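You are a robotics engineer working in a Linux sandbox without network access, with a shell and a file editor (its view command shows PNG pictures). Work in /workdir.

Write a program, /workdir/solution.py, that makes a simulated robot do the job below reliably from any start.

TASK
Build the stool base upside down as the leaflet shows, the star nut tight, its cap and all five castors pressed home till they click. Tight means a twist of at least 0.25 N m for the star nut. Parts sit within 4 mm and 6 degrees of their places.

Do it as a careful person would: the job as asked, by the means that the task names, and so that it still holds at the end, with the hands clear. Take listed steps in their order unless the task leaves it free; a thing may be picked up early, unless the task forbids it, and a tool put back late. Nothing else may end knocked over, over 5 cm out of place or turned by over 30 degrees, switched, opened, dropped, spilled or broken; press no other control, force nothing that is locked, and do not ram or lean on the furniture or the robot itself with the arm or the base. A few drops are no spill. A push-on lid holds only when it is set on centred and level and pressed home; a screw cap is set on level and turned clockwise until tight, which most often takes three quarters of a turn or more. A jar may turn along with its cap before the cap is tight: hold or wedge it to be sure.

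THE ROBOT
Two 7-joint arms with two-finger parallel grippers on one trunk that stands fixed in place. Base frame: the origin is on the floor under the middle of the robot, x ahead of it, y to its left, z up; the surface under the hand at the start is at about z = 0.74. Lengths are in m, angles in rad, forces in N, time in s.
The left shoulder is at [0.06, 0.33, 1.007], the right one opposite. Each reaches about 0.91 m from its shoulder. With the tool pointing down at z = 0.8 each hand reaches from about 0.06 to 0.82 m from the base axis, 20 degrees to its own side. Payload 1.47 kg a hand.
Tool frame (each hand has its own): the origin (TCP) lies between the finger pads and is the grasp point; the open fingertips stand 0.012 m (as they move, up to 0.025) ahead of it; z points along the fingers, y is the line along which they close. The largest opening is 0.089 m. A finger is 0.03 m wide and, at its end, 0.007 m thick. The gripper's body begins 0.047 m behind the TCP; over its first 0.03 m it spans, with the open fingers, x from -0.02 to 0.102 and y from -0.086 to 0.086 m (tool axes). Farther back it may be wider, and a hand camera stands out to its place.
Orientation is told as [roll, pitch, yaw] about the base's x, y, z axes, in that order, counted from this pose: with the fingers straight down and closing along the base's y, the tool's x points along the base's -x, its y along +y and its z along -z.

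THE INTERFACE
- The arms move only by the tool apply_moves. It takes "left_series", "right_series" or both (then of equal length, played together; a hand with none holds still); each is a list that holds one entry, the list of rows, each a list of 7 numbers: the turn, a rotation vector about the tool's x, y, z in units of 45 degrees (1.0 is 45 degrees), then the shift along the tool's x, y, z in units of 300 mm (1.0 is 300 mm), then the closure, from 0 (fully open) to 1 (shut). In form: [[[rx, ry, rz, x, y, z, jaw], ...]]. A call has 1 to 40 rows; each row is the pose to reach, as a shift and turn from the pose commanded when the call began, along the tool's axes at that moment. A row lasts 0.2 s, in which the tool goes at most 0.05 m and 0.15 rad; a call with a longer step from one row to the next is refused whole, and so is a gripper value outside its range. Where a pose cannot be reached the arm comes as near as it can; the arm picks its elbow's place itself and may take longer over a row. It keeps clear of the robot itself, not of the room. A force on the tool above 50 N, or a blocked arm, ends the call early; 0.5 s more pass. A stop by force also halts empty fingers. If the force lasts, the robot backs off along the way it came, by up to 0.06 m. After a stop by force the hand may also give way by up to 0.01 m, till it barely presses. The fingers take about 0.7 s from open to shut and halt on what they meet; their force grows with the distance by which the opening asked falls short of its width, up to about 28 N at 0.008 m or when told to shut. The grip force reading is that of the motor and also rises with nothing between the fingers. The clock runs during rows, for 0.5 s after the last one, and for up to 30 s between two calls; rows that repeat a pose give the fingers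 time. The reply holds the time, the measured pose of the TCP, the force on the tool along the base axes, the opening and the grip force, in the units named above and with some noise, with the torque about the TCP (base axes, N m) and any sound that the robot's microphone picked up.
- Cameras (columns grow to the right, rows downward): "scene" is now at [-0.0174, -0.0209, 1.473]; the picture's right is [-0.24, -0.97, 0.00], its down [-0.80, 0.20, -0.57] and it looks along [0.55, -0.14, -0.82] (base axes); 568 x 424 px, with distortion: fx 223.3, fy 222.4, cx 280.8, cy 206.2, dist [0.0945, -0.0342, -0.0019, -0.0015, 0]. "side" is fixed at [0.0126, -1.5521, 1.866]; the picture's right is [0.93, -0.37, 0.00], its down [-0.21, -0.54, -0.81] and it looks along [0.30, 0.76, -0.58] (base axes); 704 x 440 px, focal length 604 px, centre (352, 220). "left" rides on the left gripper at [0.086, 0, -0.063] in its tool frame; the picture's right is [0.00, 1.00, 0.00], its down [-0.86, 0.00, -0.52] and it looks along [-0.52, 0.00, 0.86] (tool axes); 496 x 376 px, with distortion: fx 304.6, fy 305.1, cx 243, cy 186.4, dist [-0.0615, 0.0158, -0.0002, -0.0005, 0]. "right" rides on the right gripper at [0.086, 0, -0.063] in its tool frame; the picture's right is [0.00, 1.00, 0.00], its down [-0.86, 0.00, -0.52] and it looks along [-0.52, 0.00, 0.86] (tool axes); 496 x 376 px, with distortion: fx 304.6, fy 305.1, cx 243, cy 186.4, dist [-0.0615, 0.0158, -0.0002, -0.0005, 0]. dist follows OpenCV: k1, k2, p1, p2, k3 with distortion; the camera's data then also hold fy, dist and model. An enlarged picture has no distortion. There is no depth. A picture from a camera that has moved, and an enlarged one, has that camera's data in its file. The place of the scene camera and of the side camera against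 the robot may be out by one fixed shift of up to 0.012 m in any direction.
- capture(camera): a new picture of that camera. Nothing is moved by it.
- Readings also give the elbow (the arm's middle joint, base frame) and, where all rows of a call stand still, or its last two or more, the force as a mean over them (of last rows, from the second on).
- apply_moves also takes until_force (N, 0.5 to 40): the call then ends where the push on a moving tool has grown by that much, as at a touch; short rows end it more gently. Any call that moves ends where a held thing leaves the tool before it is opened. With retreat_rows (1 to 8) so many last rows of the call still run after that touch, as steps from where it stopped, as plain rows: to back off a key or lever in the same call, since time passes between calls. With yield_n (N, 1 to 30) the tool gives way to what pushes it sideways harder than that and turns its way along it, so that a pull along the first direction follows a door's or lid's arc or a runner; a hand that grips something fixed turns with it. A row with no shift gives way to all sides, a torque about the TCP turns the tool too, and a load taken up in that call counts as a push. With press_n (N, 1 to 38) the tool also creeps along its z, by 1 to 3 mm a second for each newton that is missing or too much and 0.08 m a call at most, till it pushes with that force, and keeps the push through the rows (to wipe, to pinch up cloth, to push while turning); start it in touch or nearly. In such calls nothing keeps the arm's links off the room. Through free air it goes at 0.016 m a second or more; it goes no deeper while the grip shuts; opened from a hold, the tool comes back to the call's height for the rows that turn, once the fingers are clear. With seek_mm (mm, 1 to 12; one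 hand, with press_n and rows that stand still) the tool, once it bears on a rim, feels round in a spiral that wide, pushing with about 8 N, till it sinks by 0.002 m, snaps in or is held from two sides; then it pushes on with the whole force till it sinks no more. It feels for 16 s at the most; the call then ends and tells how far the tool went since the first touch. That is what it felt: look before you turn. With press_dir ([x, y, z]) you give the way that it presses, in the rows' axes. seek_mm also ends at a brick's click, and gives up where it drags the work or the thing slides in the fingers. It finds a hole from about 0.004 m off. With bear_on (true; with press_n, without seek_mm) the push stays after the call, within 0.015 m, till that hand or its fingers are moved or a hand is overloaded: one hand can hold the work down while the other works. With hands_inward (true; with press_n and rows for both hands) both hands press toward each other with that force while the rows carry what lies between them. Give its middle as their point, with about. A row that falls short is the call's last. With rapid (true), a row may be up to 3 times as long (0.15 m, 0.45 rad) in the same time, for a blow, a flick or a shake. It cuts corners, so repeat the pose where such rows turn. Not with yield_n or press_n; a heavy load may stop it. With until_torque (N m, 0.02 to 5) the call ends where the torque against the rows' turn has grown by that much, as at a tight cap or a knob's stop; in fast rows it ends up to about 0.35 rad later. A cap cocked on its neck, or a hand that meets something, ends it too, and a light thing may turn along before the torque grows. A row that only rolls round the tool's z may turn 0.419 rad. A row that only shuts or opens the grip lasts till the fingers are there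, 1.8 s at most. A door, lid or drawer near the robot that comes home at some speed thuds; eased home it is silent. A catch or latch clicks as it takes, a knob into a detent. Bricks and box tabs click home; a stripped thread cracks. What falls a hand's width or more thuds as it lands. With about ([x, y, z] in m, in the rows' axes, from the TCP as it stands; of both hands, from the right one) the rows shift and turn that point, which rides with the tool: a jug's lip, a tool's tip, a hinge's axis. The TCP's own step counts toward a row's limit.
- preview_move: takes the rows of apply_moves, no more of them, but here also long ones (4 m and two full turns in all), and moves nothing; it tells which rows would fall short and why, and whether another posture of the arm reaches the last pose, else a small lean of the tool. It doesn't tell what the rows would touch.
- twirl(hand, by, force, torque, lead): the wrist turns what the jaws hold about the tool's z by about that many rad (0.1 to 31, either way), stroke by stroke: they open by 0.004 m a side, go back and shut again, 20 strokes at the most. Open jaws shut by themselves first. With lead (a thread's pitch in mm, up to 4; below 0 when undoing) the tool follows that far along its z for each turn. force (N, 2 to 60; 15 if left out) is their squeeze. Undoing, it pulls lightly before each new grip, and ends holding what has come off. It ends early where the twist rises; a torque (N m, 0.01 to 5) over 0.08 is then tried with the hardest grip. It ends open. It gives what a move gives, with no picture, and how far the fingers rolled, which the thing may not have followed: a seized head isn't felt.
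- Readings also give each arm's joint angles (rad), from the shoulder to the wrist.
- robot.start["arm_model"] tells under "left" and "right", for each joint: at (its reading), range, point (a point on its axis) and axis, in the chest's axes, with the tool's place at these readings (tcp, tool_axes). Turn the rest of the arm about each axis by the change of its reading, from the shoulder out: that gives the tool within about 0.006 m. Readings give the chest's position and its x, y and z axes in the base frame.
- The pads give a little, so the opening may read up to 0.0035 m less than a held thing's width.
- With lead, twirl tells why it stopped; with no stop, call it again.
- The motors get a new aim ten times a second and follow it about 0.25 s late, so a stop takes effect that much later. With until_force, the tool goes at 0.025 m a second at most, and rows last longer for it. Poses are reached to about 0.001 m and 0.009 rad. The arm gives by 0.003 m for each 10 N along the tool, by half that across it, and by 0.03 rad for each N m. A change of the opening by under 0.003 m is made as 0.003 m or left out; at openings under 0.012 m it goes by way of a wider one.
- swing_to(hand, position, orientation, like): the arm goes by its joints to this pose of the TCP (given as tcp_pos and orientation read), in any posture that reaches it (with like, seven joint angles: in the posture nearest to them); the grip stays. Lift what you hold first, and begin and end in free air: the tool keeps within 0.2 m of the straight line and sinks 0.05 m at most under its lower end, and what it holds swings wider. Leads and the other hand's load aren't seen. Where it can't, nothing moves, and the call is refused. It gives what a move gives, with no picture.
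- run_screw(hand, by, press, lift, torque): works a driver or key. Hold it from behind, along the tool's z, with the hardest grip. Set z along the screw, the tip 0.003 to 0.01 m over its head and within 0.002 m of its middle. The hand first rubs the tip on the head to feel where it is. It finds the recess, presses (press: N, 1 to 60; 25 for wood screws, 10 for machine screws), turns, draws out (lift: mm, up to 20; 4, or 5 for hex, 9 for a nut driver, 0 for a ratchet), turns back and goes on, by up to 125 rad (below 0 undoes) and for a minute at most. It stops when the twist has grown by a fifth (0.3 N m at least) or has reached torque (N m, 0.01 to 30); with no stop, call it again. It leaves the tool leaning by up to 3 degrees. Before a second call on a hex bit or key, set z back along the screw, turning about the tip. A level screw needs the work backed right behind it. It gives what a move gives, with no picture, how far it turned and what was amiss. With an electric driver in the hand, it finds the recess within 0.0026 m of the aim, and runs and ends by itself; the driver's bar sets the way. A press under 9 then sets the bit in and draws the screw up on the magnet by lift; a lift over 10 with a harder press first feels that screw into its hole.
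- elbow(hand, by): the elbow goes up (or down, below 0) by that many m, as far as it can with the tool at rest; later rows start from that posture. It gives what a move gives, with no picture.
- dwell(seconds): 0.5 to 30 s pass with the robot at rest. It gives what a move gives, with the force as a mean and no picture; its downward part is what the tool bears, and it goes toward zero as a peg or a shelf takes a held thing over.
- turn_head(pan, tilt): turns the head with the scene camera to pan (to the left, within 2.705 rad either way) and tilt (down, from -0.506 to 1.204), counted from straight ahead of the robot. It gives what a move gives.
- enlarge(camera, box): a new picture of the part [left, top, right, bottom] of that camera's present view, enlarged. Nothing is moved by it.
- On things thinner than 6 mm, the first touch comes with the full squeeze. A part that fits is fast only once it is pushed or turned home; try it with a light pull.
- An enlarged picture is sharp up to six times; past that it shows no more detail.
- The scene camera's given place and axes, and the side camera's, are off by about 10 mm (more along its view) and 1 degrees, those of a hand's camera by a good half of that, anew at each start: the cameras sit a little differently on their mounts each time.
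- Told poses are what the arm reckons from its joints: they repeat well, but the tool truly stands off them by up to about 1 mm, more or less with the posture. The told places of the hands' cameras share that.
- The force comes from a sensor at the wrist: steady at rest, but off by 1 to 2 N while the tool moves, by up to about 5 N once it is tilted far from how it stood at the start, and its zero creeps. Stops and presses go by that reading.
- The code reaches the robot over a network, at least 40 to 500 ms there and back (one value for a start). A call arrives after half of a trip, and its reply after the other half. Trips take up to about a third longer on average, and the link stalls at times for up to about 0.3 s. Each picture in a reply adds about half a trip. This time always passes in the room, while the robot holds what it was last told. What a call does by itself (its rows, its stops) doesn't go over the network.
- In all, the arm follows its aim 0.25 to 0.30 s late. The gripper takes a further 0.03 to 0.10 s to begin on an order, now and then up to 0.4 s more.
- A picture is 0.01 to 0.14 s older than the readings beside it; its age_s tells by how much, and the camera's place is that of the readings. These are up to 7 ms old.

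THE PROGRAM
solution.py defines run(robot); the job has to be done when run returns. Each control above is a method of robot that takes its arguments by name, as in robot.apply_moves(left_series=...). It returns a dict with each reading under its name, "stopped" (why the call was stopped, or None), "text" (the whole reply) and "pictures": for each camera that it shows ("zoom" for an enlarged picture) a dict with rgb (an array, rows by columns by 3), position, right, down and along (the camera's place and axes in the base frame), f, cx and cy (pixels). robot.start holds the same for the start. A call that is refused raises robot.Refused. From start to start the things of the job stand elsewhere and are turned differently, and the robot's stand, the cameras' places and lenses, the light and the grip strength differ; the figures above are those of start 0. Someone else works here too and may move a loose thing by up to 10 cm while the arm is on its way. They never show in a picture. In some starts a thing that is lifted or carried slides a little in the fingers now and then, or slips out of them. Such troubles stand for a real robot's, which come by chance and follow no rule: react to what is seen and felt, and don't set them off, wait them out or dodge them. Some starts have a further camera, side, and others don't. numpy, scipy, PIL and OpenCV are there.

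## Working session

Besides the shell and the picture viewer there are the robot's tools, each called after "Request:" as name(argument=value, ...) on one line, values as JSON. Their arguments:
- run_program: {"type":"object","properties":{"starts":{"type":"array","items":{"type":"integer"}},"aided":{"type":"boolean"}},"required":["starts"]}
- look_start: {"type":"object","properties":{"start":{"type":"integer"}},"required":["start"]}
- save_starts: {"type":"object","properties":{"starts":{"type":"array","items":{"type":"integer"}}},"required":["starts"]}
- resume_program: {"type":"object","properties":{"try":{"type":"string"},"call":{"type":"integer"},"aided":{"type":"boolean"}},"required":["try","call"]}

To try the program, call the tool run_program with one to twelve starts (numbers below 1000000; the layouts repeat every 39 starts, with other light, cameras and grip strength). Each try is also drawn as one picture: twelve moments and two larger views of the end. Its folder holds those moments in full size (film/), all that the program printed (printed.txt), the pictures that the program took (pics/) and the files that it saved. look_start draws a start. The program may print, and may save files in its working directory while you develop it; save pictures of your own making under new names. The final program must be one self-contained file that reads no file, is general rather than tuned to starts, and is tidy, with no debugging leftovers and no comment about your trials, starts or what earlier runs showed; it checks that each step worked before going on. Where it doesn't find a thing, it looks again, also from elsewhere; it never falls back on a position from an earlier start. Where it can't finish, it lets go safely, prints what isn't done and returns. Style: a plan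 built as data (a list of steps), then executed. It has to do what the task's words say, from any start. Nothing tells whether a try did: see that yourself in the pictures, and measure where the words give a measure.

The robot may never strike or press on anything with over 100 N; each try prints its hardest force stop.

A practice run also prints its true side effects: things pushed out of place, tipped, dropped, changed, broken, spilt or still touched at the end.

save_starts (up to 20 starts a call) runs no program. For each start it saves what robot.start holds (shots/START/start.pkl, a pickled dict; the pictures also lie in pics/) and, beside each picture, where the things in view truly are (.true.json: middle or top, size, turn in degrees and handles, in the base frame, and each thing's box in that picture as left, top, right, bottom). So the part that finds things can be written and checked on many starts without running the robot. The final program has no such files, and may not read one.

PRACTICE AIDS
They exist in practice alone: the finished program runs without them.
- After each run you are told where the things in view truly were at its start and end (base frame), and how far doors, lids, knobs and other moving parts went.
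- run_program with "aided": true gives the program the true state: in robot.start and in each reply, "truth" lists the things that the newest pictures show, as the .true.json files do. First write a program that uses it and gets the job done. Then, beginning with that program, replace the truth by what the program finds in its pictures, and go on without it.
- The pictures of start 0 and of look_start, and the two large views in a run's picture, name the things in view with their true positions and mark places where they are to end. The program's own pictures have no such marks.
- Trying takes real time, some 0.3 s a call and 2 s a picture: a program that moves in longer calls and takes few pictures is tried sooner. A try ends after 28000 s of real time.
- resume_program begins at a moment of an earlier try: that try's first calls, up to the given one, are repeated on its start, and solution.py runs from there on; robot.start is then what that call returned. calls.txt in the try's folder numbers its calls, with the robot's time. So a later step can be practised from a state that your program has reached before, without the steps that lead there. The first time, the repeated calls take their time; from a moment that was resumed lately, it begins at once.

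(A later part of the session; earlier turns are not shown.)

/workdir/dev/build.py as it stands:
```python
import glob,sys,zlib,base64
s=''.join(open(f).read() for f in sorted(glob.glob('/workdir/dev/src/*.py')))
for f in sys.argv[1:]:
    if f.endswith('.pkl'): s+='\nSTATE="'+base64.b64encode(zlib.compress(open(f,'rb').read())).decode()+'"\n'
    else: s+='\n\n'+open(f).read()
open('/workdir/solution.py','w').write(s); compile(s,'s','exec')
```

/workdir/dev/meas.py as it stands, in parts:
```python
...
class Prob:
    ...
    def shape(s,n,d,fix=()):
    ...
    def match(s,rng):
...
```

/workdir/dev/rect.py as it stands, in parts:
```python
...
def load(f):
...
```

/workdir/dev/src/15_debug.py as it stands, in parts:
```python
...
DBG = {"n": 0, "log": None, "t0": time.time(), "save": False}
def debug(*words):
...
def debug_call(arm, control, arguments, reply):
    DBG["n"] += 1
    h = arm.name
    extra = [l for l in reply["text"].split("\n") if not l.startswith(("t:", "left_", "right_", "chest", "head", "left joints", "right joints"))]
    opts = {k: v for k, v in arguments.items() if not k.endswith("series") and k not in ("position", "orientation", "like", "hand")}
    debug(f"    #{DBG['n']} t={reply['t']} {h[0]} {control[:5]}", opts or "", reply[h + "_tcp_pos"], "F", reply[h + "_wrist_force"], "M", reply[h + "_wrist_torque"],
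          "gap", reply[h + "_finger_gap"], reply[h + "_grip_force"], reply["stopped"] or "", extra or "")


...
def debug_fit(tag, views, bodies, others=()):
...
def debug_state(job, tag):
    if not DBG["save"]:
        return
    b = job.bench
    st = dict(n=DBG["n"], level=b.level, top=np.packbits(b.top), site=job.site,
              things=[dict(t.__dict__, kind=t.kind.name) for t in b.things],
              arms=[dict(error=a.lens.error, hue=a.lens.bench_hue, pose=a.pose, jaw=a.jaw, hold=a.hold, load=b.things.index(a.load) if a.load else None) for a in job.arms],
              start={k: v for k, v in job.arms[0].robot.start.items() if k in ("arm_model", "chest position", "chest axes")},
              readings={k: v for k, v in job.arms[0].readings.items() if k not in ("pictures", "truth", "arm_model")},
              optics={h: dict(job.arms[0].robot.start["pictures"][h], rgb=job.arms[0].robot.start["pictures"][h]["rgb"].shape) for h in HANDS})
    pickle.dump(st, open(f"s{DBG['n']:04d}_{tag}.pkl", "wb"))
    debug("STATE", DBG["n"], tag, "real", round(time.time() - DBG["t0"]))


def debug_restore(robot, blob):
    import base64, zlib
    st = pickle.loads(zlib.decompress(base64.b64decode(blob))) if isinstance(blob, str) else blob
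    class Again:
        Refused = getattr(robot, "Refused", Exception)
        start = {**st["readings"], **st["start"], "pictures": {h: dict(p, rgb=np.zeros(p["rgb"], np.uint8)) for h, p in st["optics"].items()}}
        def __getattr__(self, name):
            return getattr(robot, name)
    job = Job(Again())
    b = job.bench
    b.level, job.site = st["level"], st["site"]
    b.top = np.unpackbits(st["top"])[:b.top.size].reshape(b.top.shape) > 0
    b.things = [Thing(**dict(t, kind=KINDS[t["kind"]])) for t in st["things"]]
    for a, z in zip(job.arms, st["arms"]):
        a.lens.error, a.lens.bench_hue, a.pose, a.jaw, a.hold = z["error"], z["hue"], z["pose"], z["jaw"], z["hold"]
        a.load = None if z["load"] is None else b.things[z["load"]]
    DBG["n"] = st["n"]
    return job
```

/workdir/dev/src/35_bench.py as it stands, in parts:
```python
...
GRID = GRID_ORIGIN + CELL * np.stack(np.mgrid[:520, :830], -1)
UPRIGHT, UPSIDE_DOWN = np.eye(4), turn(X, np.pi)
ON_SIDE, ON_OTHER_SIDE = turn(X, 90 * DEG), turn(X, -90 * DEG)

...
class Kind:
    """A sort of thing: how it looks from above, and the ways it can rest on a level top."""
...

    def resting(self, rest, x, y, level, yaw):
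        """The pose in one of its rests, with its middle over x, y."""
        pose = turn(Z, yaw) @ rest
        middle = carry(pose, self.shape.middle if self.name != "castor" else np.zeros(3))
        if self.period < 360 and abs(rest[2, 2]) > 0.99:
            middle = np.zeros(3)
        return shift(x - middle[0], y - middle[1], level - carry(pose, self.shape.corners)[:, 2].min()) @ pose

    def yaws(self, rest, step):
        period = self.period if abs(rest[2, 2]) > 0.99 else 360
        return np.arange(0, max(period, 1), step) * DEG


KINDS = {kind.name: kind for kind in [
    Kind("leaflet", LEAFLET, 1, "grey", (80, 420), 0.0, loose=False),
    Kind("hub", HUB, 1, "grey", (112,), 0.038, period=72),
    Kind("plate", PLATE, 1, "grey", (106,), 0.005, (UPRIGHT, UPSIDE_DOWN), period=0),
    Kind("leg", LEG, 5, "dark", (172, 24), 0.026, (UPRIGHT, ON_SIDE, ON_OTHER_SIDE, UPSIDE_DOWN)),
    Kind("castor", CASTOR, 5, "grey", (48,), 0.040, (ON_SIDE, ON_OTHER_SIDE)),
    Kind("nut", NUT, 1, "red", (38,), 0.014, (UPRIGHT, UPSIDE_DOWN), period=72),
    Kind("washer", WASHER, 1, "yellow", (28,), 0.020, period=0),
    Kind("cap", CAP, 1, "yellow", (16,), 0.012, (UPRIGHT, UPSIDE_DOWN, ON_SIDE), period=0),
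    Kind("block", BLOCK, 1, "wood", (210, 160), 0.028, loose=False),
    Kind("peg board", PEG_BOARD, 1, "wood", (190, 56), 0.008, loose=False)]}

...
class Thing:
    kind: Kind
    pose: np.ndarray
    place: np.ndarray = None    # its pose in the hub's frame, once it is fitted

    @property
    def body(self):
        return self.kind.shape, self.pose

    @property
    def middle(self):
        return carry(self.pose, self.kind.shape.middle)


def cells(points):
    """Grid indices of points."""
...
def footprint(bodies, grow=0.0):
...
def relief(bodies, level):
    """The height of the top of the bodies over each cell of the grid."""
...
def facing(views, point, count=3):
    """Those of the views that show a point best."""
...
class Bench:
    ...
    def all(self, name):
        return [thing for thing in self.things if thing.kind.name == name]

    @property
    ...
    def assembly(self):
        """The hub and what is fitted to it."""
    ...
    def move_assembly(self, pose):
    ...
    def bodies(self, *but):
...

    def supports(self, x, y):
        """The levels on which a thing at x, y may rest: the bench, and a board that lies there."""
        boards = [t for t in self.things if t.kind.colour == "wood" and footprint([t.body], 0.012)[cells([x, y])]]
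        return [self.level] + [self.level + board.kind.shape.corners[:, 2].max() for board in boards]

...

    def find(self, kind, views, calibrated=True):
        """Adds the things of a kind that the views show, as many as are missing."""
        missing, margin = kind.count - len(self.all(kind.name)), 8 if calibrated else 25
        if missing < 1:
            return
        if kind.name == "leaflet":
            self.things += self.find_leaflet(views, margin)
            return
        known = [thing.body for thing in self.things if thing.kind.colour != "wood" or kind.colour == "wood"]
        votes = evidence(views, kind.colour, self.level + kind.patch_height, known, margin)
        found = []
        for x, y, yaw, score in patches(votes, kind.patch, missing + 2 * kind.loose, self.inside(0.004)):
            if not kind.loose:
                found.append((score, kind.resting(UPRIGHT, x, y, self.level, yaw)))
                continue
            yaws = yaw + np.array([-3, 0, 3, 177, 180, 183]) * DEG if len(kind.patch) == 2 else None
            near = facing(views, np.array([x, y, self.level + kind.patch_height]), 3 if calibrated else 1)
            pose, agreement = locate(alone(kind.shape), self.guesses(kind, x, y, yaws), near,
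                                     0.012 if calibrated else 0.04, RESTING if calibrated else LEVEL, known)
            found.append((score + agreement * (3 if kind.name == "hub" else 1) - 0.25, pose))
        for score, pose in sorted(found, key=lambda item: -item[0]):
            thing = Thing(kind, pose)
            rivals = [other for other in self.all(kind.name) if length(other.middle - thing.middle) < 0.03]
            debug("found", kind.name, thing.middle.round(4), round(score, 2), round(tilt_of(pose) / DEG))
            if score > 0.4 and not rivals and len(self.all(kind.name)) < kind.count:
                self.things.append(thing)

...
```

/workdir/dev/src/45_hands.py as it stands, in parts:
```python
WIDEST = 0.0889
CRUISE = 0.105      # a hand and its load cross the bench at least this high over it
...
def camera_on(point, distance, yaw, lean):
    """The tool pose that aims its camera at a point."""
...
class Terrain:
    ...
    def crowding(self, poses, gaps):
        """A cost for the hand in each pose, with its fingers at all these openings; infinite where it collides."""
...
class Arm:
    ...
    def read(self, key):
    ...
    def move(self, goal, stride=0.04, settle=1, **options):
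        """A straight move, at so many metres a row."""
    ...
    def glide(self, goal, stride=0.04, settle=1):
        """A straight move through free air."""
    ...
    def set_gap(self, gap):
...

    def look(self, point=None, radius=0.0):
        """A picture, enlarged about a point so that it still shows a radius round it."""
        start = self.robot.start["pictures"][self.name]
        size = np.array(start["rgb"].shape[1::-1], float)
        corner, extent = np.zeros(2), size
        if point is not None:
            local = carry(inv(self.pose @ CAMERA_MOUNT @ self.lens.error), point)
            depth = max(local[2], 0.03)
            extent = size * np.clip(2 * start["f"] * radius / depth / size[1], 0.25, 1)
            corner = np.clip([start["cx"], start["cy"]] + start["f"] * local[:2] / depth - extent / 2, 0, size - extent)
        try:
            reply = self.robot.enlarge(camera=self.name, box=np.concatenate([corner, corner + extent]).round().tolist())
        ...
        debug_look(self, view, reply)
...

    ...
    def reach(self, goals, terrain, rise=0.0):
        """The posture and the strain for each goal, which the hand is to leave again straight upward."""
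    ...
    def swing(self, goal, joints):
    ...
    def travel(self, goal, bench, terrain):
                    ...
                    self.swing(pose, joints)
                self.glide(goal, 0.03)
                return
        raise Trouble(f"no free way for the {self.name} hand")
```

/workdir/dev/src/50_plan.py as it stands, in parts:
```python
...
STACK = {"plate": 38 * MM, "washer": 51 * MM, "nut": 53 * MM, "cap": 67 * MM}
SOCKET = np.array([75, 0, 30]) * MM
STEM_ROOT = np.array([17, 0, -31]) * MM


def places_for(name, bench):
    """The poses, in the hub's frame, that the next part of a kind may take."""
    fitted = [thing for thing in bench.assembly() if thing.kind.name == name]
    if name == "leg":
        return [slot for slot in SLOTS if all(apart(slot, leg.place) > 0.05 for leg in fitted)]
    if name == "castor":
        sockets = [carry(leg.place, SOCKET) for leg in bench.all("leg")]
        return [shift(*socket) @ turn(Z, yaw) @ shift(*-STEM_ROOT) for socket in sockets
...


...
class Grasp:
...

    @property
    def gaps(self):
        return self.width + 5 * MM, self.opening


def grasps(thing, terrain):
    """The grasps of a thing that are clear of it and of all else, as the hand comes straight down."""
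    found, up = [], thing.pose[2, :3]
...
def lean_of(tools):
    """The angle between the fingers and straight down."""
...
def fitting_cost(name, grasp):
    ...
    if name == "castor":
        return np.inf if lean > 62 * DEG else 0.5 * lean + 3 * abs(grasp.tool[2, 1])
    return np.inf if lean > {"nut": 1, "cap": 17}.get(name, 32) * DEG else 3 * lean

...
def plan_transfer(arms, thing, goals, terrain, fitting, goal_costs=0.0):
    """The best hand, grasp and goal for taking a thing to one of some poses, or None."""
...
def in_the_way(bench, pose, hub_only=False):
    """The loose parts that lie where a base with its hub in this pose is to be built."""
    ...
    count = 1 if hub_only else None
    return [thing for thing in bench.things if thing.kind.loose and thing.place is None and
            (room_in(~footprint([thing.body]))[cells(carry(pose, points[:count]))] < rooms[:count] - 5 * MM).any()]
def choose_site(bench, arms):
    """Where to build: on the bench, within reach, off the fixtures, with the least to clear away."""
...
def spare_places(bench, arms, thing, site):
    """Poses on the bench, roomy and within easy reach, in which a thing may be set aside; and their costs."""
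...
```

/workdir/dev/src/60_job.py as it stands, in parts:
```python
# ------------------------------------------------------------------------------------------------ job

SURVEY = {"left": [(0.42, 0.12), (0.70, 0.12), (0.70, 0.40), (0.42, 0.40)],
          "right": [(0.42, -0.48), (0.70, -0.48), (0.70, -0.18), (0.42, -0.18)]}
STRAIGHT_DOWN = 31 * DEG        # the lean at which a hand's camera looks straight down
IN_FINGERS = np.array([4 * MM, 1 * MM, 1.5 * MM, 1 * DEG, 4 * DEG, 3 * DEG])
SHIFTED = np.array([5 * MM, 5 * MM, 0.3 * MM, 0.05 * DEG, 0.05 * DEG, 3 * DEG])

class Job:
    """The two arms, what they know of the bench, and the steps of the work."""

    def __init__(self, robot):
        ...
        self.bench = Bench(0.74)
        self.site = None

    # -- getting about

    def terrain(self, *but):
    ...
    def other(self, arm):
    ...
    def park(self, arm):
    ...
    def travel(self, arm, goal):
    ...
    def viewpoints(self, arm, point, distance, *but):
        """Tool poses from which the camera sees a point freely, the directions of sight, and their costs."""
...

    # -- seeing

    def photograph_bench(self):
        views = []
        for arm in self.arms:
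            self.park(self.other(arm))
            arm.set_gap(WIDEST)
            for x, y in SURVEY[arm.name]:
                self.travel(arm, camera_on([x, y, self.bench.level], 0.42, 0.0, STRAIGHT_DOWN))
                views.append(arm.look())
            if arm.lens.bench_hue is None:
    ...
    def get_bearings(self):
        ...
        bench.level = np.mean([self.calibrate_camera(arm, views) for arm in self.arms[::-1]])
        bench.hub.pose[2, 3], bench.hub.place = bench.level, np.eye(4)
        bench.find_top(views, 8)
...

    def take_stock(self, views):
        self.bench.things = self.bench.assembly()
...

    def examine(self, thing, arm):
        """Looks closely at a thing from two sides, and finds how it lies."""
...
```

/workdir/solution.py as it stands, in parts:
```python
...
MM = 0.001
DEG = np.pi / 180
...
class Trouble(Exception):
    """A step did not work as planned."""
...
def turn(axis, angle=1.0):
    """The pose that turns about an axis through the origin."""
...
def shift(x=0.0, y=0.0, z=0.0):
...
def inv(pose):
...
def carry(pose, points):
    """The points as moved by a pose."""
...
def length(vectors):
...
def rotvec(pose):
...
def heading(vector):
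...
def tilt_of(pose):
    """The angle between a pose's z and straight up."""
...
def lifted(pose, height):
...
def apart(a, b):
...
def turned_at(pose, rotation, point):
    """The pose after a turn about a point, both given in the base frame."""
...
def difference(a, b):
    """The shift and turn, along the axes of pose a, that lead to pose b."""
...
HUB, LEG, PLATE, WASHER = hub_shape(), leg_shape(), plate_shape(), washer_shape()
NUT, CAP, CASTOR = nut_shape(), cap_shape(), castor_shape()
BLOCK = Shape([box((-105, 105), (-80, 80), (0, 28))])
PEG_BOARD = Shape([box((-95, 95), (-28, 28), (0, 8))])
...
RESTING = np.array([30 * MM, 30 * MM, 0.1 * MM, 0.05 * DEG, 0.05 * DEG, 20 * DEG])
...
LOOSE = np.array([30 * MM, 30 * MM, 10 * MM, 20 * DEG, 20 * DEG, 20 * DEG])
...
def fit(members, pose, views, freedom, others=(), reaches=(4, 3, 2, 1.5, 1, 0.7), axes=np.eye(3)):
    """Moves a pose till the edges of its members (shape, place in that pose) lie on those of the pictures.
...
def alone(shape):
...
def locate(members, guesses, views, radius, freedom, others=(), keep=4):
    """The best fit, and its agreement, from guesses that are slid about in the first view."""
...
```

Request:
run_program(starts=[8])

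```text
start 8: the program ran to its end; ended at 242 s after 119 calls; force stops 0; side effects: none; picture: runs/009_start8/film.png
truly, at the start (base frame, m): base hub middle [0.559, 0.015, 0.778], turned -113.0 degrees; base leg middle [0.391, 0.383, 0.759], turned 93.0 degrees; base leg middle [0.471, 0.421, 0.759], turned 81.0 degrees; base leg middle [0.586, 0.477, 0.759], turned 94.0 degrees; base leg middle [0.687, 0.169, 0.759], turned -99.0 degrees; base leg middle [0.51, 0.162, 0.759], turned 0.0 degrees; clamp plate middle [0.684, -0.413, 0.747], turned -173.0 degrees; hub washer middle [0.754, 0.371, 0.759], turned -85.0 degrees; star nut middle [0.665, 0.333, 0.747], turned 176.0 degrees; thread cap middle [0.758, 0.131, 0.746], turned -139.0 degrees; grey castor middle [0.488, -0.448, 0.764], turned -155.0 degrees; grey castor middle [0.688, -0.132, 0.764], turned 65.0 degrees; grey castor middle [0.405, -0.097, 0.764], turned 89.0 degrees; grey castor middle [0.731, 0.004, 0.764], turned 78.0 degrees; grey castor middle [0.759, -0.124, 0.764], turned -175.0 degrees; castor block middle [0.496, -0.275, 0.754], turned -90.0 degrees
truly, at the end (base frame, m): base hub middle [0.538, 0.05, 0.778], turned 0.0 degrees; base leg middle [0.391, 0.383, 0.759], turned 93.0 degrees; base leg middle [0.444, -0.02, 0.759], turned -144.0 degrees; base leg middle [0.646, 0.536, 0.759], turned 101.0 degrees; base leg middle [0.687, 0.169, 0.759], turned -99.0 degrees; base leg middle [0.51, 0.162, 0.759], turned 0.0 degrees; clamp plate middle [0.684, -0.413, 0.747], turned -173.0 degrees; hub washer middle [0.754, 0.371, 0.759], turned -85.0 degrees; star nut middle [0.665, 0.333, 0.747], turned 176.0 degrees; thread cap middle [0.758, 0.131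, 0.746], turned -139.0 degrees; grey castor middle [0.488, -0.448, 0.764], turned -155.0 degrees; grey castor middle [0.688, -0.132, 0.764], turned 65.0 degrees; grey castor middle [0.405, -0.097, 0.764], turned 89.0 degrees; grey castor middle [0.731, 0.004, 0.764], turned 78.0 degrees; grey castor middle [0.759, -0.124, 0.764], turned -175.0 degrees; peg board middle [0.748, 0.436, 0.752], turned -85.0 degrees
Traceback (most recent call last):
  File "solution.py", line 1639, in run
    for name in ['leg']*5+['plate','washer']: job.fit_part(name)
                                              ~~~~~~~~~~~~^^^^^^
  File "solution.py", line 1597, in fit_part
    arm, place = self.fetch(name)
                 ~~~~~~~~~~^^^^^^
  File "solution.py", line 1585, in fetch
    self.pick(plan)
    ~~~~~~~~~^^^^^^
  File "solution.py", line 1501, in pick
    raise Trouble(f"the fingers did not close on the {thing.kind.name}")
<run_path>.Trouble: the fingers did not close on the leg
```

```bash
cd /workdir/dev; cat > lg.py <<'EOF'
import sys,glob,re,os
run=sys.argv[1]
if not os.path.isdir(run): run=sorted(glob.glob(f'/workdir/runs/*{run}'))[-1]
a=int(sys.argv[2]) if len(sys.argv)>2 else 0; b=int(sys.argv[3]) if len(sys.argv)>3 else 10**9
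mode=sys.argv[4] if len(sys.argv)>4 else 'n'   # a: all calls, n: only notable calls
n=0
for l in open(run+'/log.txt'):
    l=l.rstrip(); m=re.match(r'\s+#(\d+)',l)
    if m: n=int(m.group(1))
    if not a<=n<=b: continue
    if m:
        if mode!='a' and not ('{' in l or 'stopped' in l or "['" in l or '["' in l): continue
        l=l.strip().replace('the force on the tool changed by as much as was asked; the commanded pose now lies on the row\'s line, as ','').replace(', ',' ')
        l=re.sub(r"'press_dir': \[.*?\]",'',l)
    print(re.sub(r' +',' ',l)[:int(os.environ.get('W',230))])
EOF
python3 lg.py 009_start8 62 200 | grep -v ^found
```

```text
calibration left [ 4.9 2.1 10.9 -1.7 -0.2 -0.3] [0.5589 0.0124 0.74 ] [0.2 0.2 0.1 0.2 0.2 0.4 0.3] [0.75 0.88 0.8 0.79 0.8 0.88 0.88]
STATE 62 bearings real 131
site 0.54 0.05 0 2.857 stay 4.015
pick hub left cost 0.02366 lean 0 0 open 0.024 [0. 0. 0.0704]
hover [-0.17 -0.25 0.07 0.01 -0.08 -0.3 ] 0.8436
#68 t=141.3 l apply {'until_force': 6} [0.5592 0.0122 0.8116] F [0.1 0.4 0.0] M [-0.07 0.02 -0.01] gap 0.0235 0.1
load [ 0.22 -0.1 -0.18 1.63 -6.09 1.16] 0.8854
load [-0.24 -0.08 0.21 -1.38 1.62 20.01] 0.8798
#77 t=157.6 l apply {'until_force': 3} [0.5401 0.0499 0.8118] F [0.2 0.3 -4.5] M [-0.02 0.08 0.0] gap 0.0092 27.7 stopped in row 11 (left hand): far along as the tool got ["stopped in row 11 (left hand): far along as the tool got"
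examine hub [0.5432 0.048 0.7778] 0 0.7778 free 0.7886 [-0. 0.2 -0.2 3. 1.4 0.3]
STATE 86 room real 175
plan leg [0.6885 0.1682 0.7589] 0.133
plan leg [0.5108 0.1614 0.7589] 0.1343
plan leg [0.3924 0.3833 0.7589] 0.1534
plan leg [0.4723 0.4207 0.759 ] 0.1323
plan leg [0.5873 0.477 0.759 ] 0.1329
pick leg left cost 0.1323 lean 0.005585 0.000106 open 0.04394 [-0.015 0. 0.0397]
hover [-0.85 -0.02 0.41 -0.01 -0.25 -4.91] 0.8443
#92 t=191.3 l apply {'until_force': 6} [0.4689 0.4059 0.7802] F [0.2 -0.1 0.4] M [0.0 0.02 -0.01] gap 0.0437 0
load [ 0.6 0.03 0.16 3.14 -4.3 -4.14] 0.8523
load [ 0. 0.13 -0.11 -0.63 0.67 -1.24] 0.8618
assembly [-0.36 -0.26 -0.15 -0.06 0.03 2.59] 0.8731
line up [ 0.65 -0.16 12.3 ] [ 0.22 -0.07 -0.17]
load [-0. 0. 0. 0.35 -0.34 -0.25] 0.8708
assembly [ 0.38 -0.04 0.04 -0.01 0.01 0.59] 0.9026
line up [-0.16 0.33 5.74] [ 0.16 -0.1 0.29]
load [ 0.01 -0.05 0.14 -0.77 3.14 0.82] 0.7945
assembly [ 0.05 -0.08 -0.02 -0.03 0.02 1.15] 0.9141
line up [ 0.35 -0.16 0.02] [-0.21 0.41 -0.31]
load [-0.01 0. -0.13 0.12 -2.8 -0.19] 0.8705
assembly [-0.08 -0.05 0.07 0. 0.01 -1.72] 0.9053
line up [-0.1 0.08 -0.07] [-0.1 -0.43 0.28]
#107 t=217.8 l apply {'until_force': 4} [0.455 -0.0121 0.7804] F [0.3 0.0 -0.2] M [0.0 0.0 -0.03] gap 0.03 28.2 stopped in row 25 (left hand): far along as the tool got ["stopped in row 25 (left hand): far along as the tool got"]
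short 0.0009033
short 0.0009033
STATE 108 leg_in real 218
assembly [-0.33 -0.22 0.23 0.4 -0.19 -1.68] 0.7955
STATE 111 leg_done real 221
plan leg [0.6885 0.1682 0.7589] 0.1336
plan leg [0.5108 0.1614 0.7589] 0.1347
plan leg [0.3924 0.3833 0.7589] 0.154
plan leg [0.5873 0.477 0.759 ] 0.1335
pick leg left cost 0.1335 lean 0.005395 0.001589 open 0.04394 [-0.015 0. 0.0397]
hover [-1.08 0.18 0.4 -0.01 -0.19 0.94] 0.815
#118 t=240.0 l apply {'until_force': 6} [0.5869 0.4621 0.7793] F [0.3 0.1 -0.1] M [-0.01 0.04 -0.01] gap 0.044 0
Traceback (most recent call last):
 File "solution.py", line 1639, in run
 for name in ['leg']*5+['plate','washer']: job.fit_part(name)
 ~~~~~~~~~~~~^^^^^^
 File "solution.py", line 1597, in fit_part
 arm, place = self.fetch(name)
 ~~~~~~~~~~^^^^^^
 File "solution.py", line 1585, in fetch
 self.pick(plan)
 ~~~~~~~~~^^^^^^
 File "solution.py", line 1501, in pick
 raise Trouble(f"the fingers did not close on the {thing.kind.name}")
<run_path>.Trouble: the fingers did not close on the leg
```

```bash
cd /workdir/dev; python3 - <<'EOF'
s=open('src/35_bench.py').read()
s=s.replace('''    place: np.ndarray = None    # its pose in the hub's frame, once it is fitted
''','''    place: np.ndarray = None    # its pose in the hub's frame, once it is fitted
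    sure: bool = False          # it has been seen from near by
    home: bool = False          # it has been tightened or has clicked

    @property
    def name(self):
        return self.kind.name

    @property
    def free(self):
        return self.kind.loose and self.place is None
''')
s=s.replace('''    def yaws(self, rest, step):
        period = self.period if abs(rest[2, 2]) > 0.99 else 360
        return np.arange(0, max(period, 1), step) * DEG
''','''    def yaws(self, rest, step):
        period = self.period if abs(rest[2, 2]) > 0.99 else 360
        return np.arange(0, max(period, 1), step) * DEG

    def any_way(self, pose):
        """Turns that cover the ways in which a thing may lean on something; a leg keeps the heading of this pose."""
        if self.name == "leg":
            return [turn(Z, heading(pose[:3, 0]) + yaw * DEG) @ turn(Y, pitch * DEG) @ turn(X, roll * DEG)
                    for yaw in (-4, 0, 4, 176, 180, 184) for pitch in range(-24, 25, 8) for roll in range(0, 360, 20)]
        heights = np.linspace(1, -1, 130)
        around = np.sqrt(1 - heights ** 2) * np.exp(2.4j * np.arange(len(heights)))
        return [swing(Z, up) @ turn(Z, yaw) for up in np.column_stack([around.real, around.imag, heights])
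                for yaw in self.yaws(UPRIGHT, 18)]
''')
s=s.replace('''        pose = turn(Z, yaw) @ rest
        middle = carry(pose, self.shape.middle if self.name != "castor" else np.zeros(3))
        if self.period < 360 and abs(rest[2, 2]) > 0.99:
            middle = np.zeros(3)
        return''','''        pose = turn(Z, yaw) @ rest
        middle = carry(pose, self.middle)
        return''')
s=s.replace('''    def resting(self, rest, x, y, level, yaw):
        """The pose in one of its rests, with its middle over x, y."""''','''    @property
    def middle(self):
        """The middle of its bulk: on the axis of a round thing, between the wheels of a castor."""
        return self.shape.middle * ((0, 0, 0) if self.name == "castor" else (1, 1, 1) if self.period == 360 else Z)

    def resting(self, rest, x, y, level, yaw=0.0):
        """The pose in one of its rests, with its middle over x, y."""''')
s=s.replace("return carry(self.pose, self.kind.shape.middle)","return carry(self.pose, self.kind.middle)")
s=s.replace('''        return [thing for thing in self.things if thing.kind.name == name]
''','''        return [thing for thing in self.things if thing.name == name]

    def fitted(self, name):
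        return [thing for thing in self.assembly() if thing.name == name]
''')
i=s.index('    def supports(');j=s.index('    def find(self')
s=s[:i]+'''    def supports(self, x, y, *but):
        """The levels on which a thing at x, y may rest: the bench, and whatever else lies there."""
        near = [thing.body for thing in self.things if thing not in but and thing.name != "leaflet"
                and length(thing.middle[:2] - [x, y]) < thing.kind.shape.radius + 0.012]
        heights = relief(near, self.level)[length(GRID - [x, y]) < 0.012]
        top = np.percentile(heights, 70)
        return [self.level] + [top] * int(top > self.level + 2 * MM)

    def guesses(self, kind, x, y, *but, yaws=None):
        """Poses for a thing seen at x, y: in each of its rests, on each support."""
        levels = self.supports(x, y, *but) + [self.level + PEG_SEAT] * (kind.name == "washer")
        return [kind.resting(rest, x, y, level, yaw) for rest in kind.rests for level in levels
                for yaw in (kind.yaws(rest, 8) if yaws is None else yaws)]

'''+s[j:]
s=s.replace("self.guesses(kind, x, y, yaws)","self.guesses(kind, x, y, yaws=yaws)")
s=s.replace('''            thing = Thing(kind, pose)
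''','''            thing = Thing(kind, pose, sure=kind.name == "leg" and score > 1.0)
''')
s=s.replace('''ON_SIDE, ON_OTHER_SIDE =''','''PEG_SEAT = 18.3 * MM        # how high the washer lies on its peg
ON_SIDE, ON_OTHER_SIDE =''')
s=s.replace('''    Kind("washer", WASHER, 1, "yellow", (28,), 0.020, period=0),
    Kind("cap", CAP, 1, "yellow", (16,), 0.012, (UPRIGHT, UPSIDE_DOWN, ON_SIDE), period=0),
    Kind("block", BLOCK, 1, "wood", (210, 160), 0.028, loose=False),
    Kind("peg board", PEG_BOARD, 1, "wood", (190, 56), 0.008, loose=False)]}''','''    Kind("washer", WASHER, 1, "yellow", (28,), 0.020, period=0),
    Kind("cap", CAP, 1, "yellow", (16,), 0.012, (UPRIGHT, UPSIDE_DOWN, ON_SIDE), period=0),
    Kind("block", BLOCK, 1, "wood", (210, 160), 0.028, loose=False),
    Kind("peg board", PEG_BOARD, 1, "wood", (190, 56), 0.008, loose=False)]}''')
open('src/35_bench.py','w').write(s)
s=open('src/50_plan.py').read()
s=s.replace('''    fitted = [thing for thing in bench.assembly() if thing.kind.name == name]
''','''    fitted = bench.fitted(name)
''').replace('thing.kind.name','thing.name').replace("thing.kind.loose and thing.place is None and","thing.free and")
s=s.replace('''STEM_ROOT = np.array([17, 0, -31]) * MM
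''','''STEM_ROOT = np.array([17, 0, -31]) * MM
# The point with which each part enters the assembly, and how far it then sinks.
MOUTH = {"leg": np.array([-80, 0, 7]) * MM, "castor": np.array([17, 0, -53]) * MM, **dict.fromkeys(STACK, np.zeros(3))}
ENTRY = {"leg": 31 * MM, "castor": 22 * MM, **{name: 76 * MM - height for name, height in STACK.items()}}


def spun_like(place, pose, pivot):
    """A place, turned about the upright line through a pivot so that it heads like a pose."""
    return turned_at(place, turn(Z, rotvec(pose @ inv(place))[2]), carry(place, pivot))
''')
s=s.replace("else 0.5 * lean + 3 * abs","else 1.2 * lean + 3 * abs")
open('src/50_plan.py','w').write(s)

s=open('src/60_job.py').read()
i=s.index('    def examine(')
head=s[:i].replace("# ------------------------------------------------------------------------------------------------ job","# --------------------------------------------------------------------------------------------- seeing")
head=head.replace('''class Job:
    """The two arms, what they know of the bench, and the steps of the work."""''','''class Lookout:
    """The two arms, and what their cameras have shown of the bench."""''')
head=head.replace('''        self.site = None

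    # -- getting about
''','''        self.calibrated = False
        self.surveys = 0
''').replace("    # -- seeing\n\n","")
head=head.replace('''        views = []
        for arm in self.arms:
            self.park(self.other(arm))
            arm.set_gap(WIDEST)
            for x, y in SURVEY[arm.name]:
                self.travel(arm, camera_on([x, y, self.bench.level], 0.42, 0.0, STRAIGHT_DOWN))
''','''        """Pictures of the whole bench, each time from other places."""
        views = []
        ahead, aside, lean = SURVEY_VARIANTS[self.surveys % len(SURVEY_VARIANTS)]
        self.surveys += 1
        for arm in self.arms:
            self.park(self.other(arm))
            arm.open_wide()
            for x, y in SURVEY[arm.name]:
                self.travel(arm, camera_on([x + ahead, y + aside, self.bench.level], 0.42, 0.0, STRAIGHT_DOWN + lean))
''')
head=head.replace('''STRAIGHT_DOWN =''','''SURVEY_VARIANTS = [(0, 0, 0), (0.03, -0.04, 8 * DEG), (-0.05, 0.04, -8 * DEG)]
STRAIGHT_DOWN =''')
head=head.replace("bench.hub.pose[2, 3], bench.hub.place = bench.level, np.eye(4)","bench.hub.pose[2, 3], bench.hub.place, bench.hub.sure = bench.level, np.eye(4), True")
i=head.index('    def take_stock')
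head=head[:i].rstrip()+'''
        self.calibrated = True

    def take_stock(self, views):
        """Finds all that is not fitted yet, and looks closer at what does not seem to lie flat."""
        bench = self.bench
        bench.things = bench.assembly()
        for kind in KINDS.values():
            bench.find(kind, views)

    def resurvey(self):
        """Finds the assembly and all else anew."""
        bench = self.bench
        views = self.photograph_bench()
        members = [(thing.kind.shape, thing.place) for thing in bench.assembly()]
        near = facing(views, bench.hub.middle)
        guesses = [bench.hub.pose @ turn(Z, yaw * DEG) for yaw in range(-36, 37, 2)]
        pose, agreement = max(fit(members, bench.hub.pose, near, RESTING), locate(members, guesses, near, 0.11, RESTING),
                              key=lambda item: item[1])
        debug("resurvey", (difference(bench.hub.pose, pose) * 1000).round(1), agreement)
        if agreement < 0.3:
            raise Trouble("the base was not found again")
        bench.move_assembly(pose)
        self.take_stock(views)

    def two_views(self, thing, arm):
        """Close pictures of a thing from two sides."""
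        arm.open_wide()
        radius = thing.kind.shape.radius
        poses, sights, costs = self.viewpoints(arm, thing.middle, 0.17 + 0.5 * radius, thing)
        if np.isinf(costs.min()):
            poses, sights, costs = self.viewpoints(arm, thing.middle, 0.30, thing)
        views = []
        while len(views) < 2 and np.isfinite(costs.min()):
            best = costs.argmin()
            self.travel(arm, poses[best])
            views.append(arm.look(thing.middle, radius + 0.02))
            costs = costs + 6 * np.clip(0.65 - length(sights - sights[best]), 0, 1)
        if not views:
            raise Trouble(f"no camera gets near the {thing.name}")
        return views

    def nearest_arm(self, thing):
        return min(self.arms, key=lambda arm: length(arm.chain.points[0] - thing.middle) + bool(arm.load))

    def examine(self, thing, arm=None):
        """Looks closely at a loose thing, and finds how it lies."""
        kind, bench = thing.kind, self.bench
        views = self.two_views(thing, arm or self.nearest_arm(thing))
        members, others = alone(kind.shape), bench.bodies(thing)
        x, y = thing.middle[:2]
        pose, agreement = locate(members, bench.guesses(kind, x, y, thing), views, 0.015, RESTING, others)
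        debug("examine", kind.name, carry(pose, kind.middle), round(tilt_of(pose) / DEG), agreement)
        leaning = [fit(members, start, views, LOOSE, others) for start in (pose, thing.pose)]
        if agreement < 0.72:
            guesses = [kind.resting(way, x, y, level) for way in kind.any_way(pose) for level in bench.supports(x, y, thing)]
            leaning += [locate(members, guesses, order, 0.022, LOOSE, others, 8) for order in (views, views[::-1])]
        free, better = max(leaning, key=lambda item: item[1])
        debug("   leaning", carry(free, kind.middle), round(tilt_of(free) / DEG), better)
        if better > agreement + 0.05:
            pose, agreement = free, better
        debug_fit("exam", views, [(kind.shape, pose)], others)
        if agreement < 0.45:
            raise Trouble(f"the {kind.name} is not where it was seen")
        thing.pose, thing.sure = pose, True

    def see_assembly(self, view, freedom=SHIFTED):
        """Corrects the pose of the hub and all that is fitted to it."""
        bench = self.bench
        members = [(thing.kind.shape, thing.place) for thing in bench.assembly()]
        loose = [thing.body for thing in bench.things if thing.place is None]
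        pose, agreement = fit(members, bench.hub.pose, [view], freedom, loose)
        debug("assembly", (difference(bench.hub.pose, pose) * 1000).round(2), agreement)
        debug_fit("base", [view], [(s, pose @ p) for s, p in members], loose)
        if agreement < 0.4:
            raise Trouble("the base is not where it was seen")
        bench.move_assembly(pose)

    def see_load(self, arm, view):
        """Corrects the pose of the load in the fingers."""
        thing, others = arm.load, self.bench.bodies(arm.load)
        members, axes = alone(thing.kind.shape), view.tool[:3, :3]
        pose, agreement = fit(members, thing.pose, [view], IN_FINGERS, others, axes=axes)
        if agreement < 0.65:
            slid = [turned_at(shift(*axes @ [x * MM, 0, z * MM]) @ thing.pose, turn(axes[:, 1], angle * DEG), view.tool[:3, 3])
                    for x in (-5, 0, 5) for z in (0, 5, 10) for angle in (-12, 0, 12)]
            pose, agreement = max([(pose, agreement + 0.05)] + [fit(members, start, [view], IN_FINGERS, others, axes=axes)
                                                                for start in slid], key=lambda item: item[1])
        debug("load", (difference(view.tool, pose @ inv(arm.hold)) * 1000).round(2), agreement)
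        debug_fit("load", [view], [(thing.kind.shape, pose)], others)
        if agreement < 0.4:
            raise Trouble(f"the {thing.name} is not in the fingers as it was taken")
        thing.pose, arm.hold = pose, inv(view.tool) @ pose


'''
open('src/60_job.py','w').write(head)
import os; os.rename('src/60_job.py','src/60_seeing.py')

s=open('src/45_hands.py').read()
s=s.replace('''    def look(self, point''','''    def open_wide(self):
        if self.gap < WIDEST - 4 * MM:
            self.set_gap(WIDEST)

    def press(self, force, rows, **options):
        """Pushes straight down with this force."""
        return self.move(self.pose, settle=rows, press_n=force, press_dir=(-self.pose[2, :3]).tolist(), **options)

    def look(self, point''')
s=s.replace('''                self.glide(goal, 0.03)
                return''','''                if apart(goal, self.pose) > 3 * MM:
                    self.glide(goal, 0.03)
                return''')
open('src/45_hands.py','w').write(s)
EOF
cat > src/70_handling.py <<'EOF'
# ------------------------------------------------------------------------------------------- handling

FEELING_HEIGHT = 0.06       # under this height over the bench, a hand goes down by feel


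class Handler(Lookout):
    """Picks things up and puts them down."""

    def __init__(self, robot):
        super().__init__(robot)
        self.site = None

    def look_at_load(self, arm):
        view = arm.look(arm.load.middle, arm.load.kind.shape.radius + 0.012)
        self.see_load(arm, view)
        return view

    def pick(self, plan):
        arm, thing, grasp = plan.arm, plan.thing, plan.grasp
        debug("pick", thing.name, arm.name, "cost", plan.cost, "lean", lean_of(thing.pose @ grasp.tool) / DEG, lean_of(grasp.tool) / DEG, "open", grasp.opening, carry(inv(grasp.tool), np.zeros(3)))
        arm.open_wide()
        self.travel(arm, lifted(thing.pose @ grasp.tool, FEELING_HEIGHT))
        view = arm.look(thing.middle, thing.kind.shape.radius + 0.012)
        pose, agreement = fit(alone(thing.kind.shape), thing.pose, [view], SHIFTED, self.bench.bodies(thing), axes=np.eye(3))
        debug("hover", (difference(thing.pose, pose) * 1000).round(2), agreement)
        debug_fit("hover", [view], [(thing.kind.shape, pose)], self.bench.bodies(thing))
        if agreement < 0.4:
            raise Trouble(f"the {thing.name} is no longer where it was")
        thing.pose = pose
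        goal = pose @ grasp.tool
        arm.jaw = 1 - grasp.opening / WIDEST
        arm.glide(lifted(goal, FEELING_HEIGHT - 0.01), settle=3)
        if arm.move(goal, 0.005, until_force=6)["stopped"]:
            raise Trouble(f"the fingers met something on their way down to the {thing.name}")
        arm.set_gap(0.0)
        if abs(arm.gap + 1 * MM - grasp.width) > 4 * MM:
            raise Trouble(f"the fingers did not close on the {thing.name}")
        arm.load, arm.hold = thing, inv(arm.pose) @ thing.pose
        arm.glide(lifted(arm.pose, 0.035), 0.008)
        self.look_at_load(arm)

    def release(self, arm):
        """Opens the fingers a little and draws them up and away."""
        arm.load = None
        arm.set_gap(arm.gap + 9 * MM)
        arm.glide(lifted(arm.pose, 0.05), 0.015, 0)

    def set_down(self, arm, goal):
        thing = arm.load
        self.travel(arm, lifted(goal @ inv(arm.hold), FEELING_HEIGHT))
        self.look_at_load(arm)
        arm.move(lifted(goal @ inv(arm.hold), 0.008), 0.005, 0, until_force=4)
        if thing.pose[2, 3] - goal[2, 3] > 0.012:
            raise Trouble(f"the {thing.name} met something on its way down")
        arm.move(lifted(goal @ inv(arm.hold), -0.003), 0.0015, until_force=3)
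        self.release(arm)
        thing.pose, thing.sure = goal, False

    def set_aside(self, thing):
        """Moves a thing to a roomy place, the right way up if it can; tells whether there was a way."""
        if not thing.sure:
            self.examine(thing)
        goals, costs = spare_places(self.bench, self.arms, thing, self.site)
        plan = plan_transfer(self.arms, thing, goals, self.terrain(thing), False, costs)
        if plan:
            debug("aside", thing.name, thing.middle, "->", carry(goals[plan.goal], thing.kind.middle), tilt_of(goals[plan.goal]) / DEG)
            self.pick(plan)
            self.set_down(plan.arm, goals[plan.goal])
        return plan is not None

    def shift_away(self, thing):
        """Sets a thing aside, or else a neighbour that hinders the fingers."""
        neighbours = sorted((other for other in self.bench.things if other.free and other is not thing and
                             (footprint([other.body]) & footprint([thing.body], 0.08)).any()),
                            key=lambda other: length(other.middle - thing.middle))
        if not any(self.set_aside(one) for one in [thing, *neighbours]):
            raise Trouble(f"there is no way to take hold of the {thing.name}")

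    def put_back(self, arm):
        """Gets rid of the load, at a roomy place."""
        goals, costs = spare_places(self.bench, self.arms, arm.load, self.site)
        tools, terrain = np.array(goals) @ inv(arm.hold), self.terrain()
        costs = costs + terrain.crowding(tools, (arm.gap, arm.gap + 9 * MM)) + lean_of(tools)
        costs[lean_of(tools) > 62 * DEG] = np.inf
        best = np.argsort(costs)[:60]
        costs = costs[best] + arm.reach(tools[best], terrain, CRUISE)[1]
        if np.isinf(costs.min()):
            raise Trouble(f"there is no room to put down the {arm.load.name}")
        self.set_down(arm, goals[best[costs.argmin()]])


EOF
cat > src/80_steps.py <<'EOF'
# ---------------------------------------------------------------------------------------------- steps

class Job(Handler):
    """The steps of the work."""

    def at_site(self):
        return self.site is not None and apart(self.site, self.bench.hub.pose) < 0.008

    def has_room(self):
        bench = self.bench
        return bool(bench.fitted("leg")) or (self.at_site() and all(t.name == "leg" for t in in_the_way(bench, self.site)))

    def make_room(self):
        """One move toward a clear site with the hub in its middle."""
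        bench = self.bench
        if self.site is None:
            self.site = choose_site(bench, self.arms)
            return
        hindrances = [thing for thing in in_the_way(bench, self.site) if thing.name != "leg"]
        hindrances += [] if self.at_site() else in_the_way(bench, self.site, hub_only=True)
        if hindrances:
            self.shift_away(hindrances[0])
            return
        goals = [self.site @ turn(Z, 72 * DEG * k) for k in range(5)]
        plan = plan_transfer(self.arms, bench.hub, goals, self.terrain(bench.hub), False)
        if plan is None:
            raise Trouble("there is no way to move the hub")
        self.pick(plan)
        self.set_down(plan.arm, goals[plan.goal])
        self.examine(bench.hub, plan.arm)
        self.site = bench.hub.pose

    def blockers(self, place, *but):
        """The loose things that lie where a leg in this place would be."""
        ground = footprint([(LEG, self.bench.hub.pose @ place)], 0.006)
        return [thing for thing in self.bench.things if thing.free and thing not in but and (ground & footprint([thing.body])).any()]

    def plan_fitting(self, thing):
        """The best transfer of a part to a place in the assembly, and that place."""
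        bench = self.bench
        places = [place for place in places_for(thing.name, bench) if thing.name != "leg" or not self.blockers(place, thing)]
        plan = plan_transfer(self.arms, thing, [bench.hub.pose @ place for place in places], self.terrain(thing), True) if places else None
        debug("plan", thing.name, thing.middle, plan and plan.cost)
        return (plan, places[plan.goal]) if plan else None

    def fetch(self, name):
        """Picks up a part of a kind so that it can be fitted, clearing the way as needed; returns hand and place."""
        bench = self.bench
        for _ in range(14):
            parts = sorted((thing for thing in bench.all(name) if thing.free), key=lambda thing: apart(thing.pose, bench.hub.pose))
            if not parts:
                raise Trouble(f"no {name} was found")
            choices = []
            for part in parts:
                choices += filter(None, [self.plan_fitting(part)])
                if choices and choices[-1][0].cost < 3:
                    break
            plan, place = min(choices, key=lambda choice: choice[0].cost, default=(None, None))
            part = plan.thing if plan else parts[0]
            if not part.sure:
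                self.examine(part, plan and plan.arm)
            elif plan:
                self.pick(plan)
                return plan.arm, place
            else:
                blockers = [self.blockers(place) for place in places_for(name, bench)] if name == "leg" else []
                self.shift_away(min(blockers, key=len)[0] if blockers and all(blockers) else part)
        raise Trouble(f"no {name} could be brought into a fit grip")

    def line_up(self, arm, place):
        """Brings the load over its place in the assembly, till it is 2 mm from entering."""
        thing, hub = arm.load, self.bench.hub
        mouth, entry = MOUTH[thing.name], ENTRY[thing.name]
        self.travel(arm, lifted(hub.pose @ place @ inv(arm.hold), entry + 0.02))
        for height in (0.008, 0.002, 0.002, 0.002):
            view = arm.look(carry(hub.pose @ place, mouth) + [0, 0, entry], 0.09 if thing.name == "plate" else 0.05)
            self.see_load(arm, view)
            self.see_assembly(view)
            if thing.name != "leg":
                place = spun_like(place, inv(hub.pose) @ thing.pose, mouth)
            goal = lifted(hub.pose @ place, entry + height)
            miss = carry(thing.pose, mouth) - carry(goal, mouth)
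            debug("line up", (miss * 1000).round(2), (difference(goal, thing.pose)[3:] / DEG).round(2))
            if length(miss[:2]) < 0.5 * MM and abs(miss[2]) < 1 * MM and length(difference(goal, thing.pose)[3:]) < 1 * DEG:
                break
            arm.glide(goal @ inv(arm.hold), 0.01, 2)
        return place

    def shortfall(self, arm, place):
        """How high the load still is over its place."""
        return (arm.load.pose - self.bench.hub.pose @ place)[2, 3]

    def lower(self, arm, place):
        """Lets the load down toward its place till it bears on something."""
        arm.move(lifted(arm.pose, -self.shortfall(arm, place) - 2 * MM), 0.002, until_force=4)
        debug("short", self.shortfall(arm, place))
        return self.shortfall(arm, place)

    def fit_part(self, name):
        arm, place = self.fetch(name)
        thing = arm.load
        place = self.line_up(arm, place)
        if self.lower(arm, place) > ENTRY[name] - 2 * MM and name != "nut":
            arm.press(8, 4, seek_mm=3)
            self.lower(arm, place)
        arm.look(carry(thing.pose, MOUTH[name]), 0.05)
        thing.aim = place
        debug_state(self, name + "_in")
        if name == "nut":
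            raise SystemError
        if name in ("cap", "castor"):
            arm.press(28, 12)
            debug("short", self.shortfall(arm, place))
        self.release(arm)
        thing.place = place
        self.bench.move_assembly(self.bench.hub.pose)
        self.see_assembly(arm.look(thing.middle, thing.kind.shape.radius + 0.02))
        debug_state(self, name + "_done")

    def recover(self):
        """Frees the hands and finds everything anew."""
        for arm in self.arms:
            if arm.load and arm.gap < 5 * MM:
                arm.load = None
            if not arm.load and arm.jaw > 0.98 and arm.gap > 5 * MM:
                arm.set_gap(arm.gap + 9 * MM)
            if arm.pose[2, 3] < self.bench.level + 0.16:
                arm.move(lifted(arm.pose, 0.06), 0.01)
            if arm.load:
                self.put_back(arm)
        if self.calibrated:
            self.resurvey()


EOF
cat > src/90_run.py <<'EOF'
# ----------------------------------------------------------------------------------------------- plan

@dataclass(frozen=True)
class Step:
    title: str
    action: callable        # does the step, or one part of it
    done: callable          # tells whether all of it is done


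def fitting(title, name):
    return Step(title, lambda job: job.fit_part(name), lambda job: len(job.bench.fitted(name)) == KINDS[name].count)


PLAN = [
    Step("find the parts", Job.get_bearings, lambda job: job.calibrated),
    Step("set the hub where the base has room", Job.make_room, Job.has_room),
    fitting("drop the five legs into the hub", "leg"),
    fitting("lay the clamp plate on the stud", "plate"),
    fitting("lay the washer on the plate", "washer"),
    fitting("screw on the star nut", "nut"),
    fitting("press on the cap", "cap"),
    fitting("press in the five castors", "castor"),
]
MOST_TROUBLES = 5       # in a row


def execute(job):
    """Works through the plan; returns the steps that are left."""
    troubles, shaken = 0, False
    while troubles <= MOST_TROUBLES:
        step = next((step for step in PLAN if not step.done(job)), None)
        if step is None:
            break
        try:
            if shaken:
                job.recover()
                shaken = False
                continue
            debug_state(job, step.title.replace(" ", "_")[:16])
            step.action(job)
            troubles = 0
        except Trouble as trouble:
            print(f"{step.title}: {trouble}")
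            debug("TROUBLE", step.title, trouble)
            troubles, shaken = troubles + 1, True
    return [step for step in PLAN if not step.done(job)]


def run(robot):
    job = debug_start(robot)
    try:
        left = execute(job)
        print("not done:", [step.title for step in left])
    except Exception:
        import traceback; debug(traceback.format_exc()); print(traceback.format_exc()[-500:])
EOF
cat >> src/15_debug.py <<'EOF'
def debug_start(robot):
    DBG.update(log=open("log.txt", "w"), save=True)
    return debug_restore(robot, STATE) if "STATE" in globals() else Job(robot)


EOF
python3 - <<'EOF'
s=open('/workdir/dev/src/15_debug.py').read()
s=s.replace('''    if not DBG["save"]:
        return
    b = job.bench''','''    if not DBG["save"] or not job.calibrated:
        return
    b = job.bench''')
s=s.replace('''    b.things = [Thing(**dict(t, kind=KINDS[t["kind"]])) for t in st["things"]]
''','''    b.things = [Thing(None, None) for t in st["things"]]
    for t, z in zip(b.things, st["things"]):
        t.__dict__.update(z, kind=KINDS[z["kind"]])
    job.calibrated, job.surveys = True, st.get("surveys", 1)
''').replace('site=job.site,','site=job.site, surveys=job.surveys,')
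s=s.replace('''l.startswith(("t:",''','''l.startswith(("t:", "stopped",''')
open('/workdir/dev/src/15_debug.py','w').write(s)
EOF
ls ../runs/009_start8/s0*; python3 build.py ../runs/009_start8/s0111_leg_done.pkl; python3 -m pyflakes ../solution.py 2>&1 | head
```

```text
../runs/009_start8/s0062_bearings.pkl
../runs/009_start8/s0086_room.pkl
../runs/009_start8/s0108_leg_in.pkl
../runs/009_start8/s0111_leg_done.pkl
python3.13: No module named pyflakes
```

Request:
resume_program(try="009_start8", call=111)

```text
start 8: the program ran to its end; ended at 950 s after 350 calls; force stops 0; side effects: none; picture: runs/010_start8/film.png
truly, at the start (base frame, m): base hub middle [0.559, 0.015, 0.778], turned -113.0 degrees; base leg middle [0.391, 0.383, 0.759], turned 93.0 degrees; base leg middle [0.471, 0.421, 0.759], turned 81.0 degrees; base leg middle [0.586, 0.477, 0.759], turned 94.0 degrees; base leg middle [0.687, 0.169, 0.759], turned -99.0 degrees; base leg middle [0.51, 0.162, 0.759], turned 0.0 degrees; clamp plate middle [0.684, -0.413, 0.747], turned -173.0 degrees; hub washer middle [0.754, 0.371, 0.759], turned -85.0 degrees; star nut middle [0.665, 0.333, 0.747], turned 176.0 degrees; thread cap middle [0.758, 0.131, 0.746], turned -139.0 degrees; grey castor middle [0.488, -0.448, 0.764], turned -155.0 degrees; grey castor middle [0.688, -0.132, 0.764], turned 65.0 degrees; grey castor middle [0.405, -0.097, 0.764], turned 89.0 degrees; grey castor middle [0.731, 0.004, 0.764], turned 78.0 degrees; grey castor middle [0.759, -0.124, 0.764], turned -175.0 degrees; castor block middle [0.496, -0.275, 0.754], turned -90.0 degrees
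truly, at the end (base frame, m): base hub middle [0.538, 0.05, 0.778], turned 0.0 degrees; base leg middle [0.66, 0.052, 0.759], turned 1.0 degrees; base leg middle [0.444, -0.02, 0.759], turned -144.0 degrees; base leg middle [0.576, 0.165, 0.759], turned 73.0 degrees; base leg middle [0.444, 0.121, 0.759], turned 144.0 degrees; base leg middle [0.578, -0.064, 0.759], turned -72.0 degrees; clamp plate middle [0.541, 0.051, 0.785], turned -90.0 degrees; hub washer middle [0.754, 0.371, 0.759], turned -85.0 degrees; star nut middle [0.589, 0.337, 0.747], turned -70.0 degrees; thread cap middle [0.758, 0.131, 0.746], turned -139.0 degrees; grey castor middle [0.488, -0.448, 0.764], turned -155.0 degrees; grey castor middle [0.688, -0.132, 0.764], turned 65.0 degrees; grey castor middle [0.405, -0.097, 0.764], turned 89.0 degrees; grey castor middle [0.731, 0.004, 0.764], turned 78.0 degrees; grey castor middle [0.759, -0.124, 0.764], turned -175.0 degrees; peg board middle [0.748, 0.436, 0.752], turned -85.0 degrees
drop the five legs into the hub: the fingers did not close on the leg
lay the washer on the plate: there is no way to take hold of the washer
lay the washer on the plate: there is no way to take hold of the washer
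lay the washer on the plate: there is no way to take hold of the washer
lay the washer on the plate: there is no way to take hold of the washer
lay the washer on the plate: there is no way to take hold of the washer
lay the washer on the plate: there is no way to take hold of the washer
not done: ['lay the washer on the plate', 'screw on the star nut', 'press on the cap', 'press in the five castors']
```

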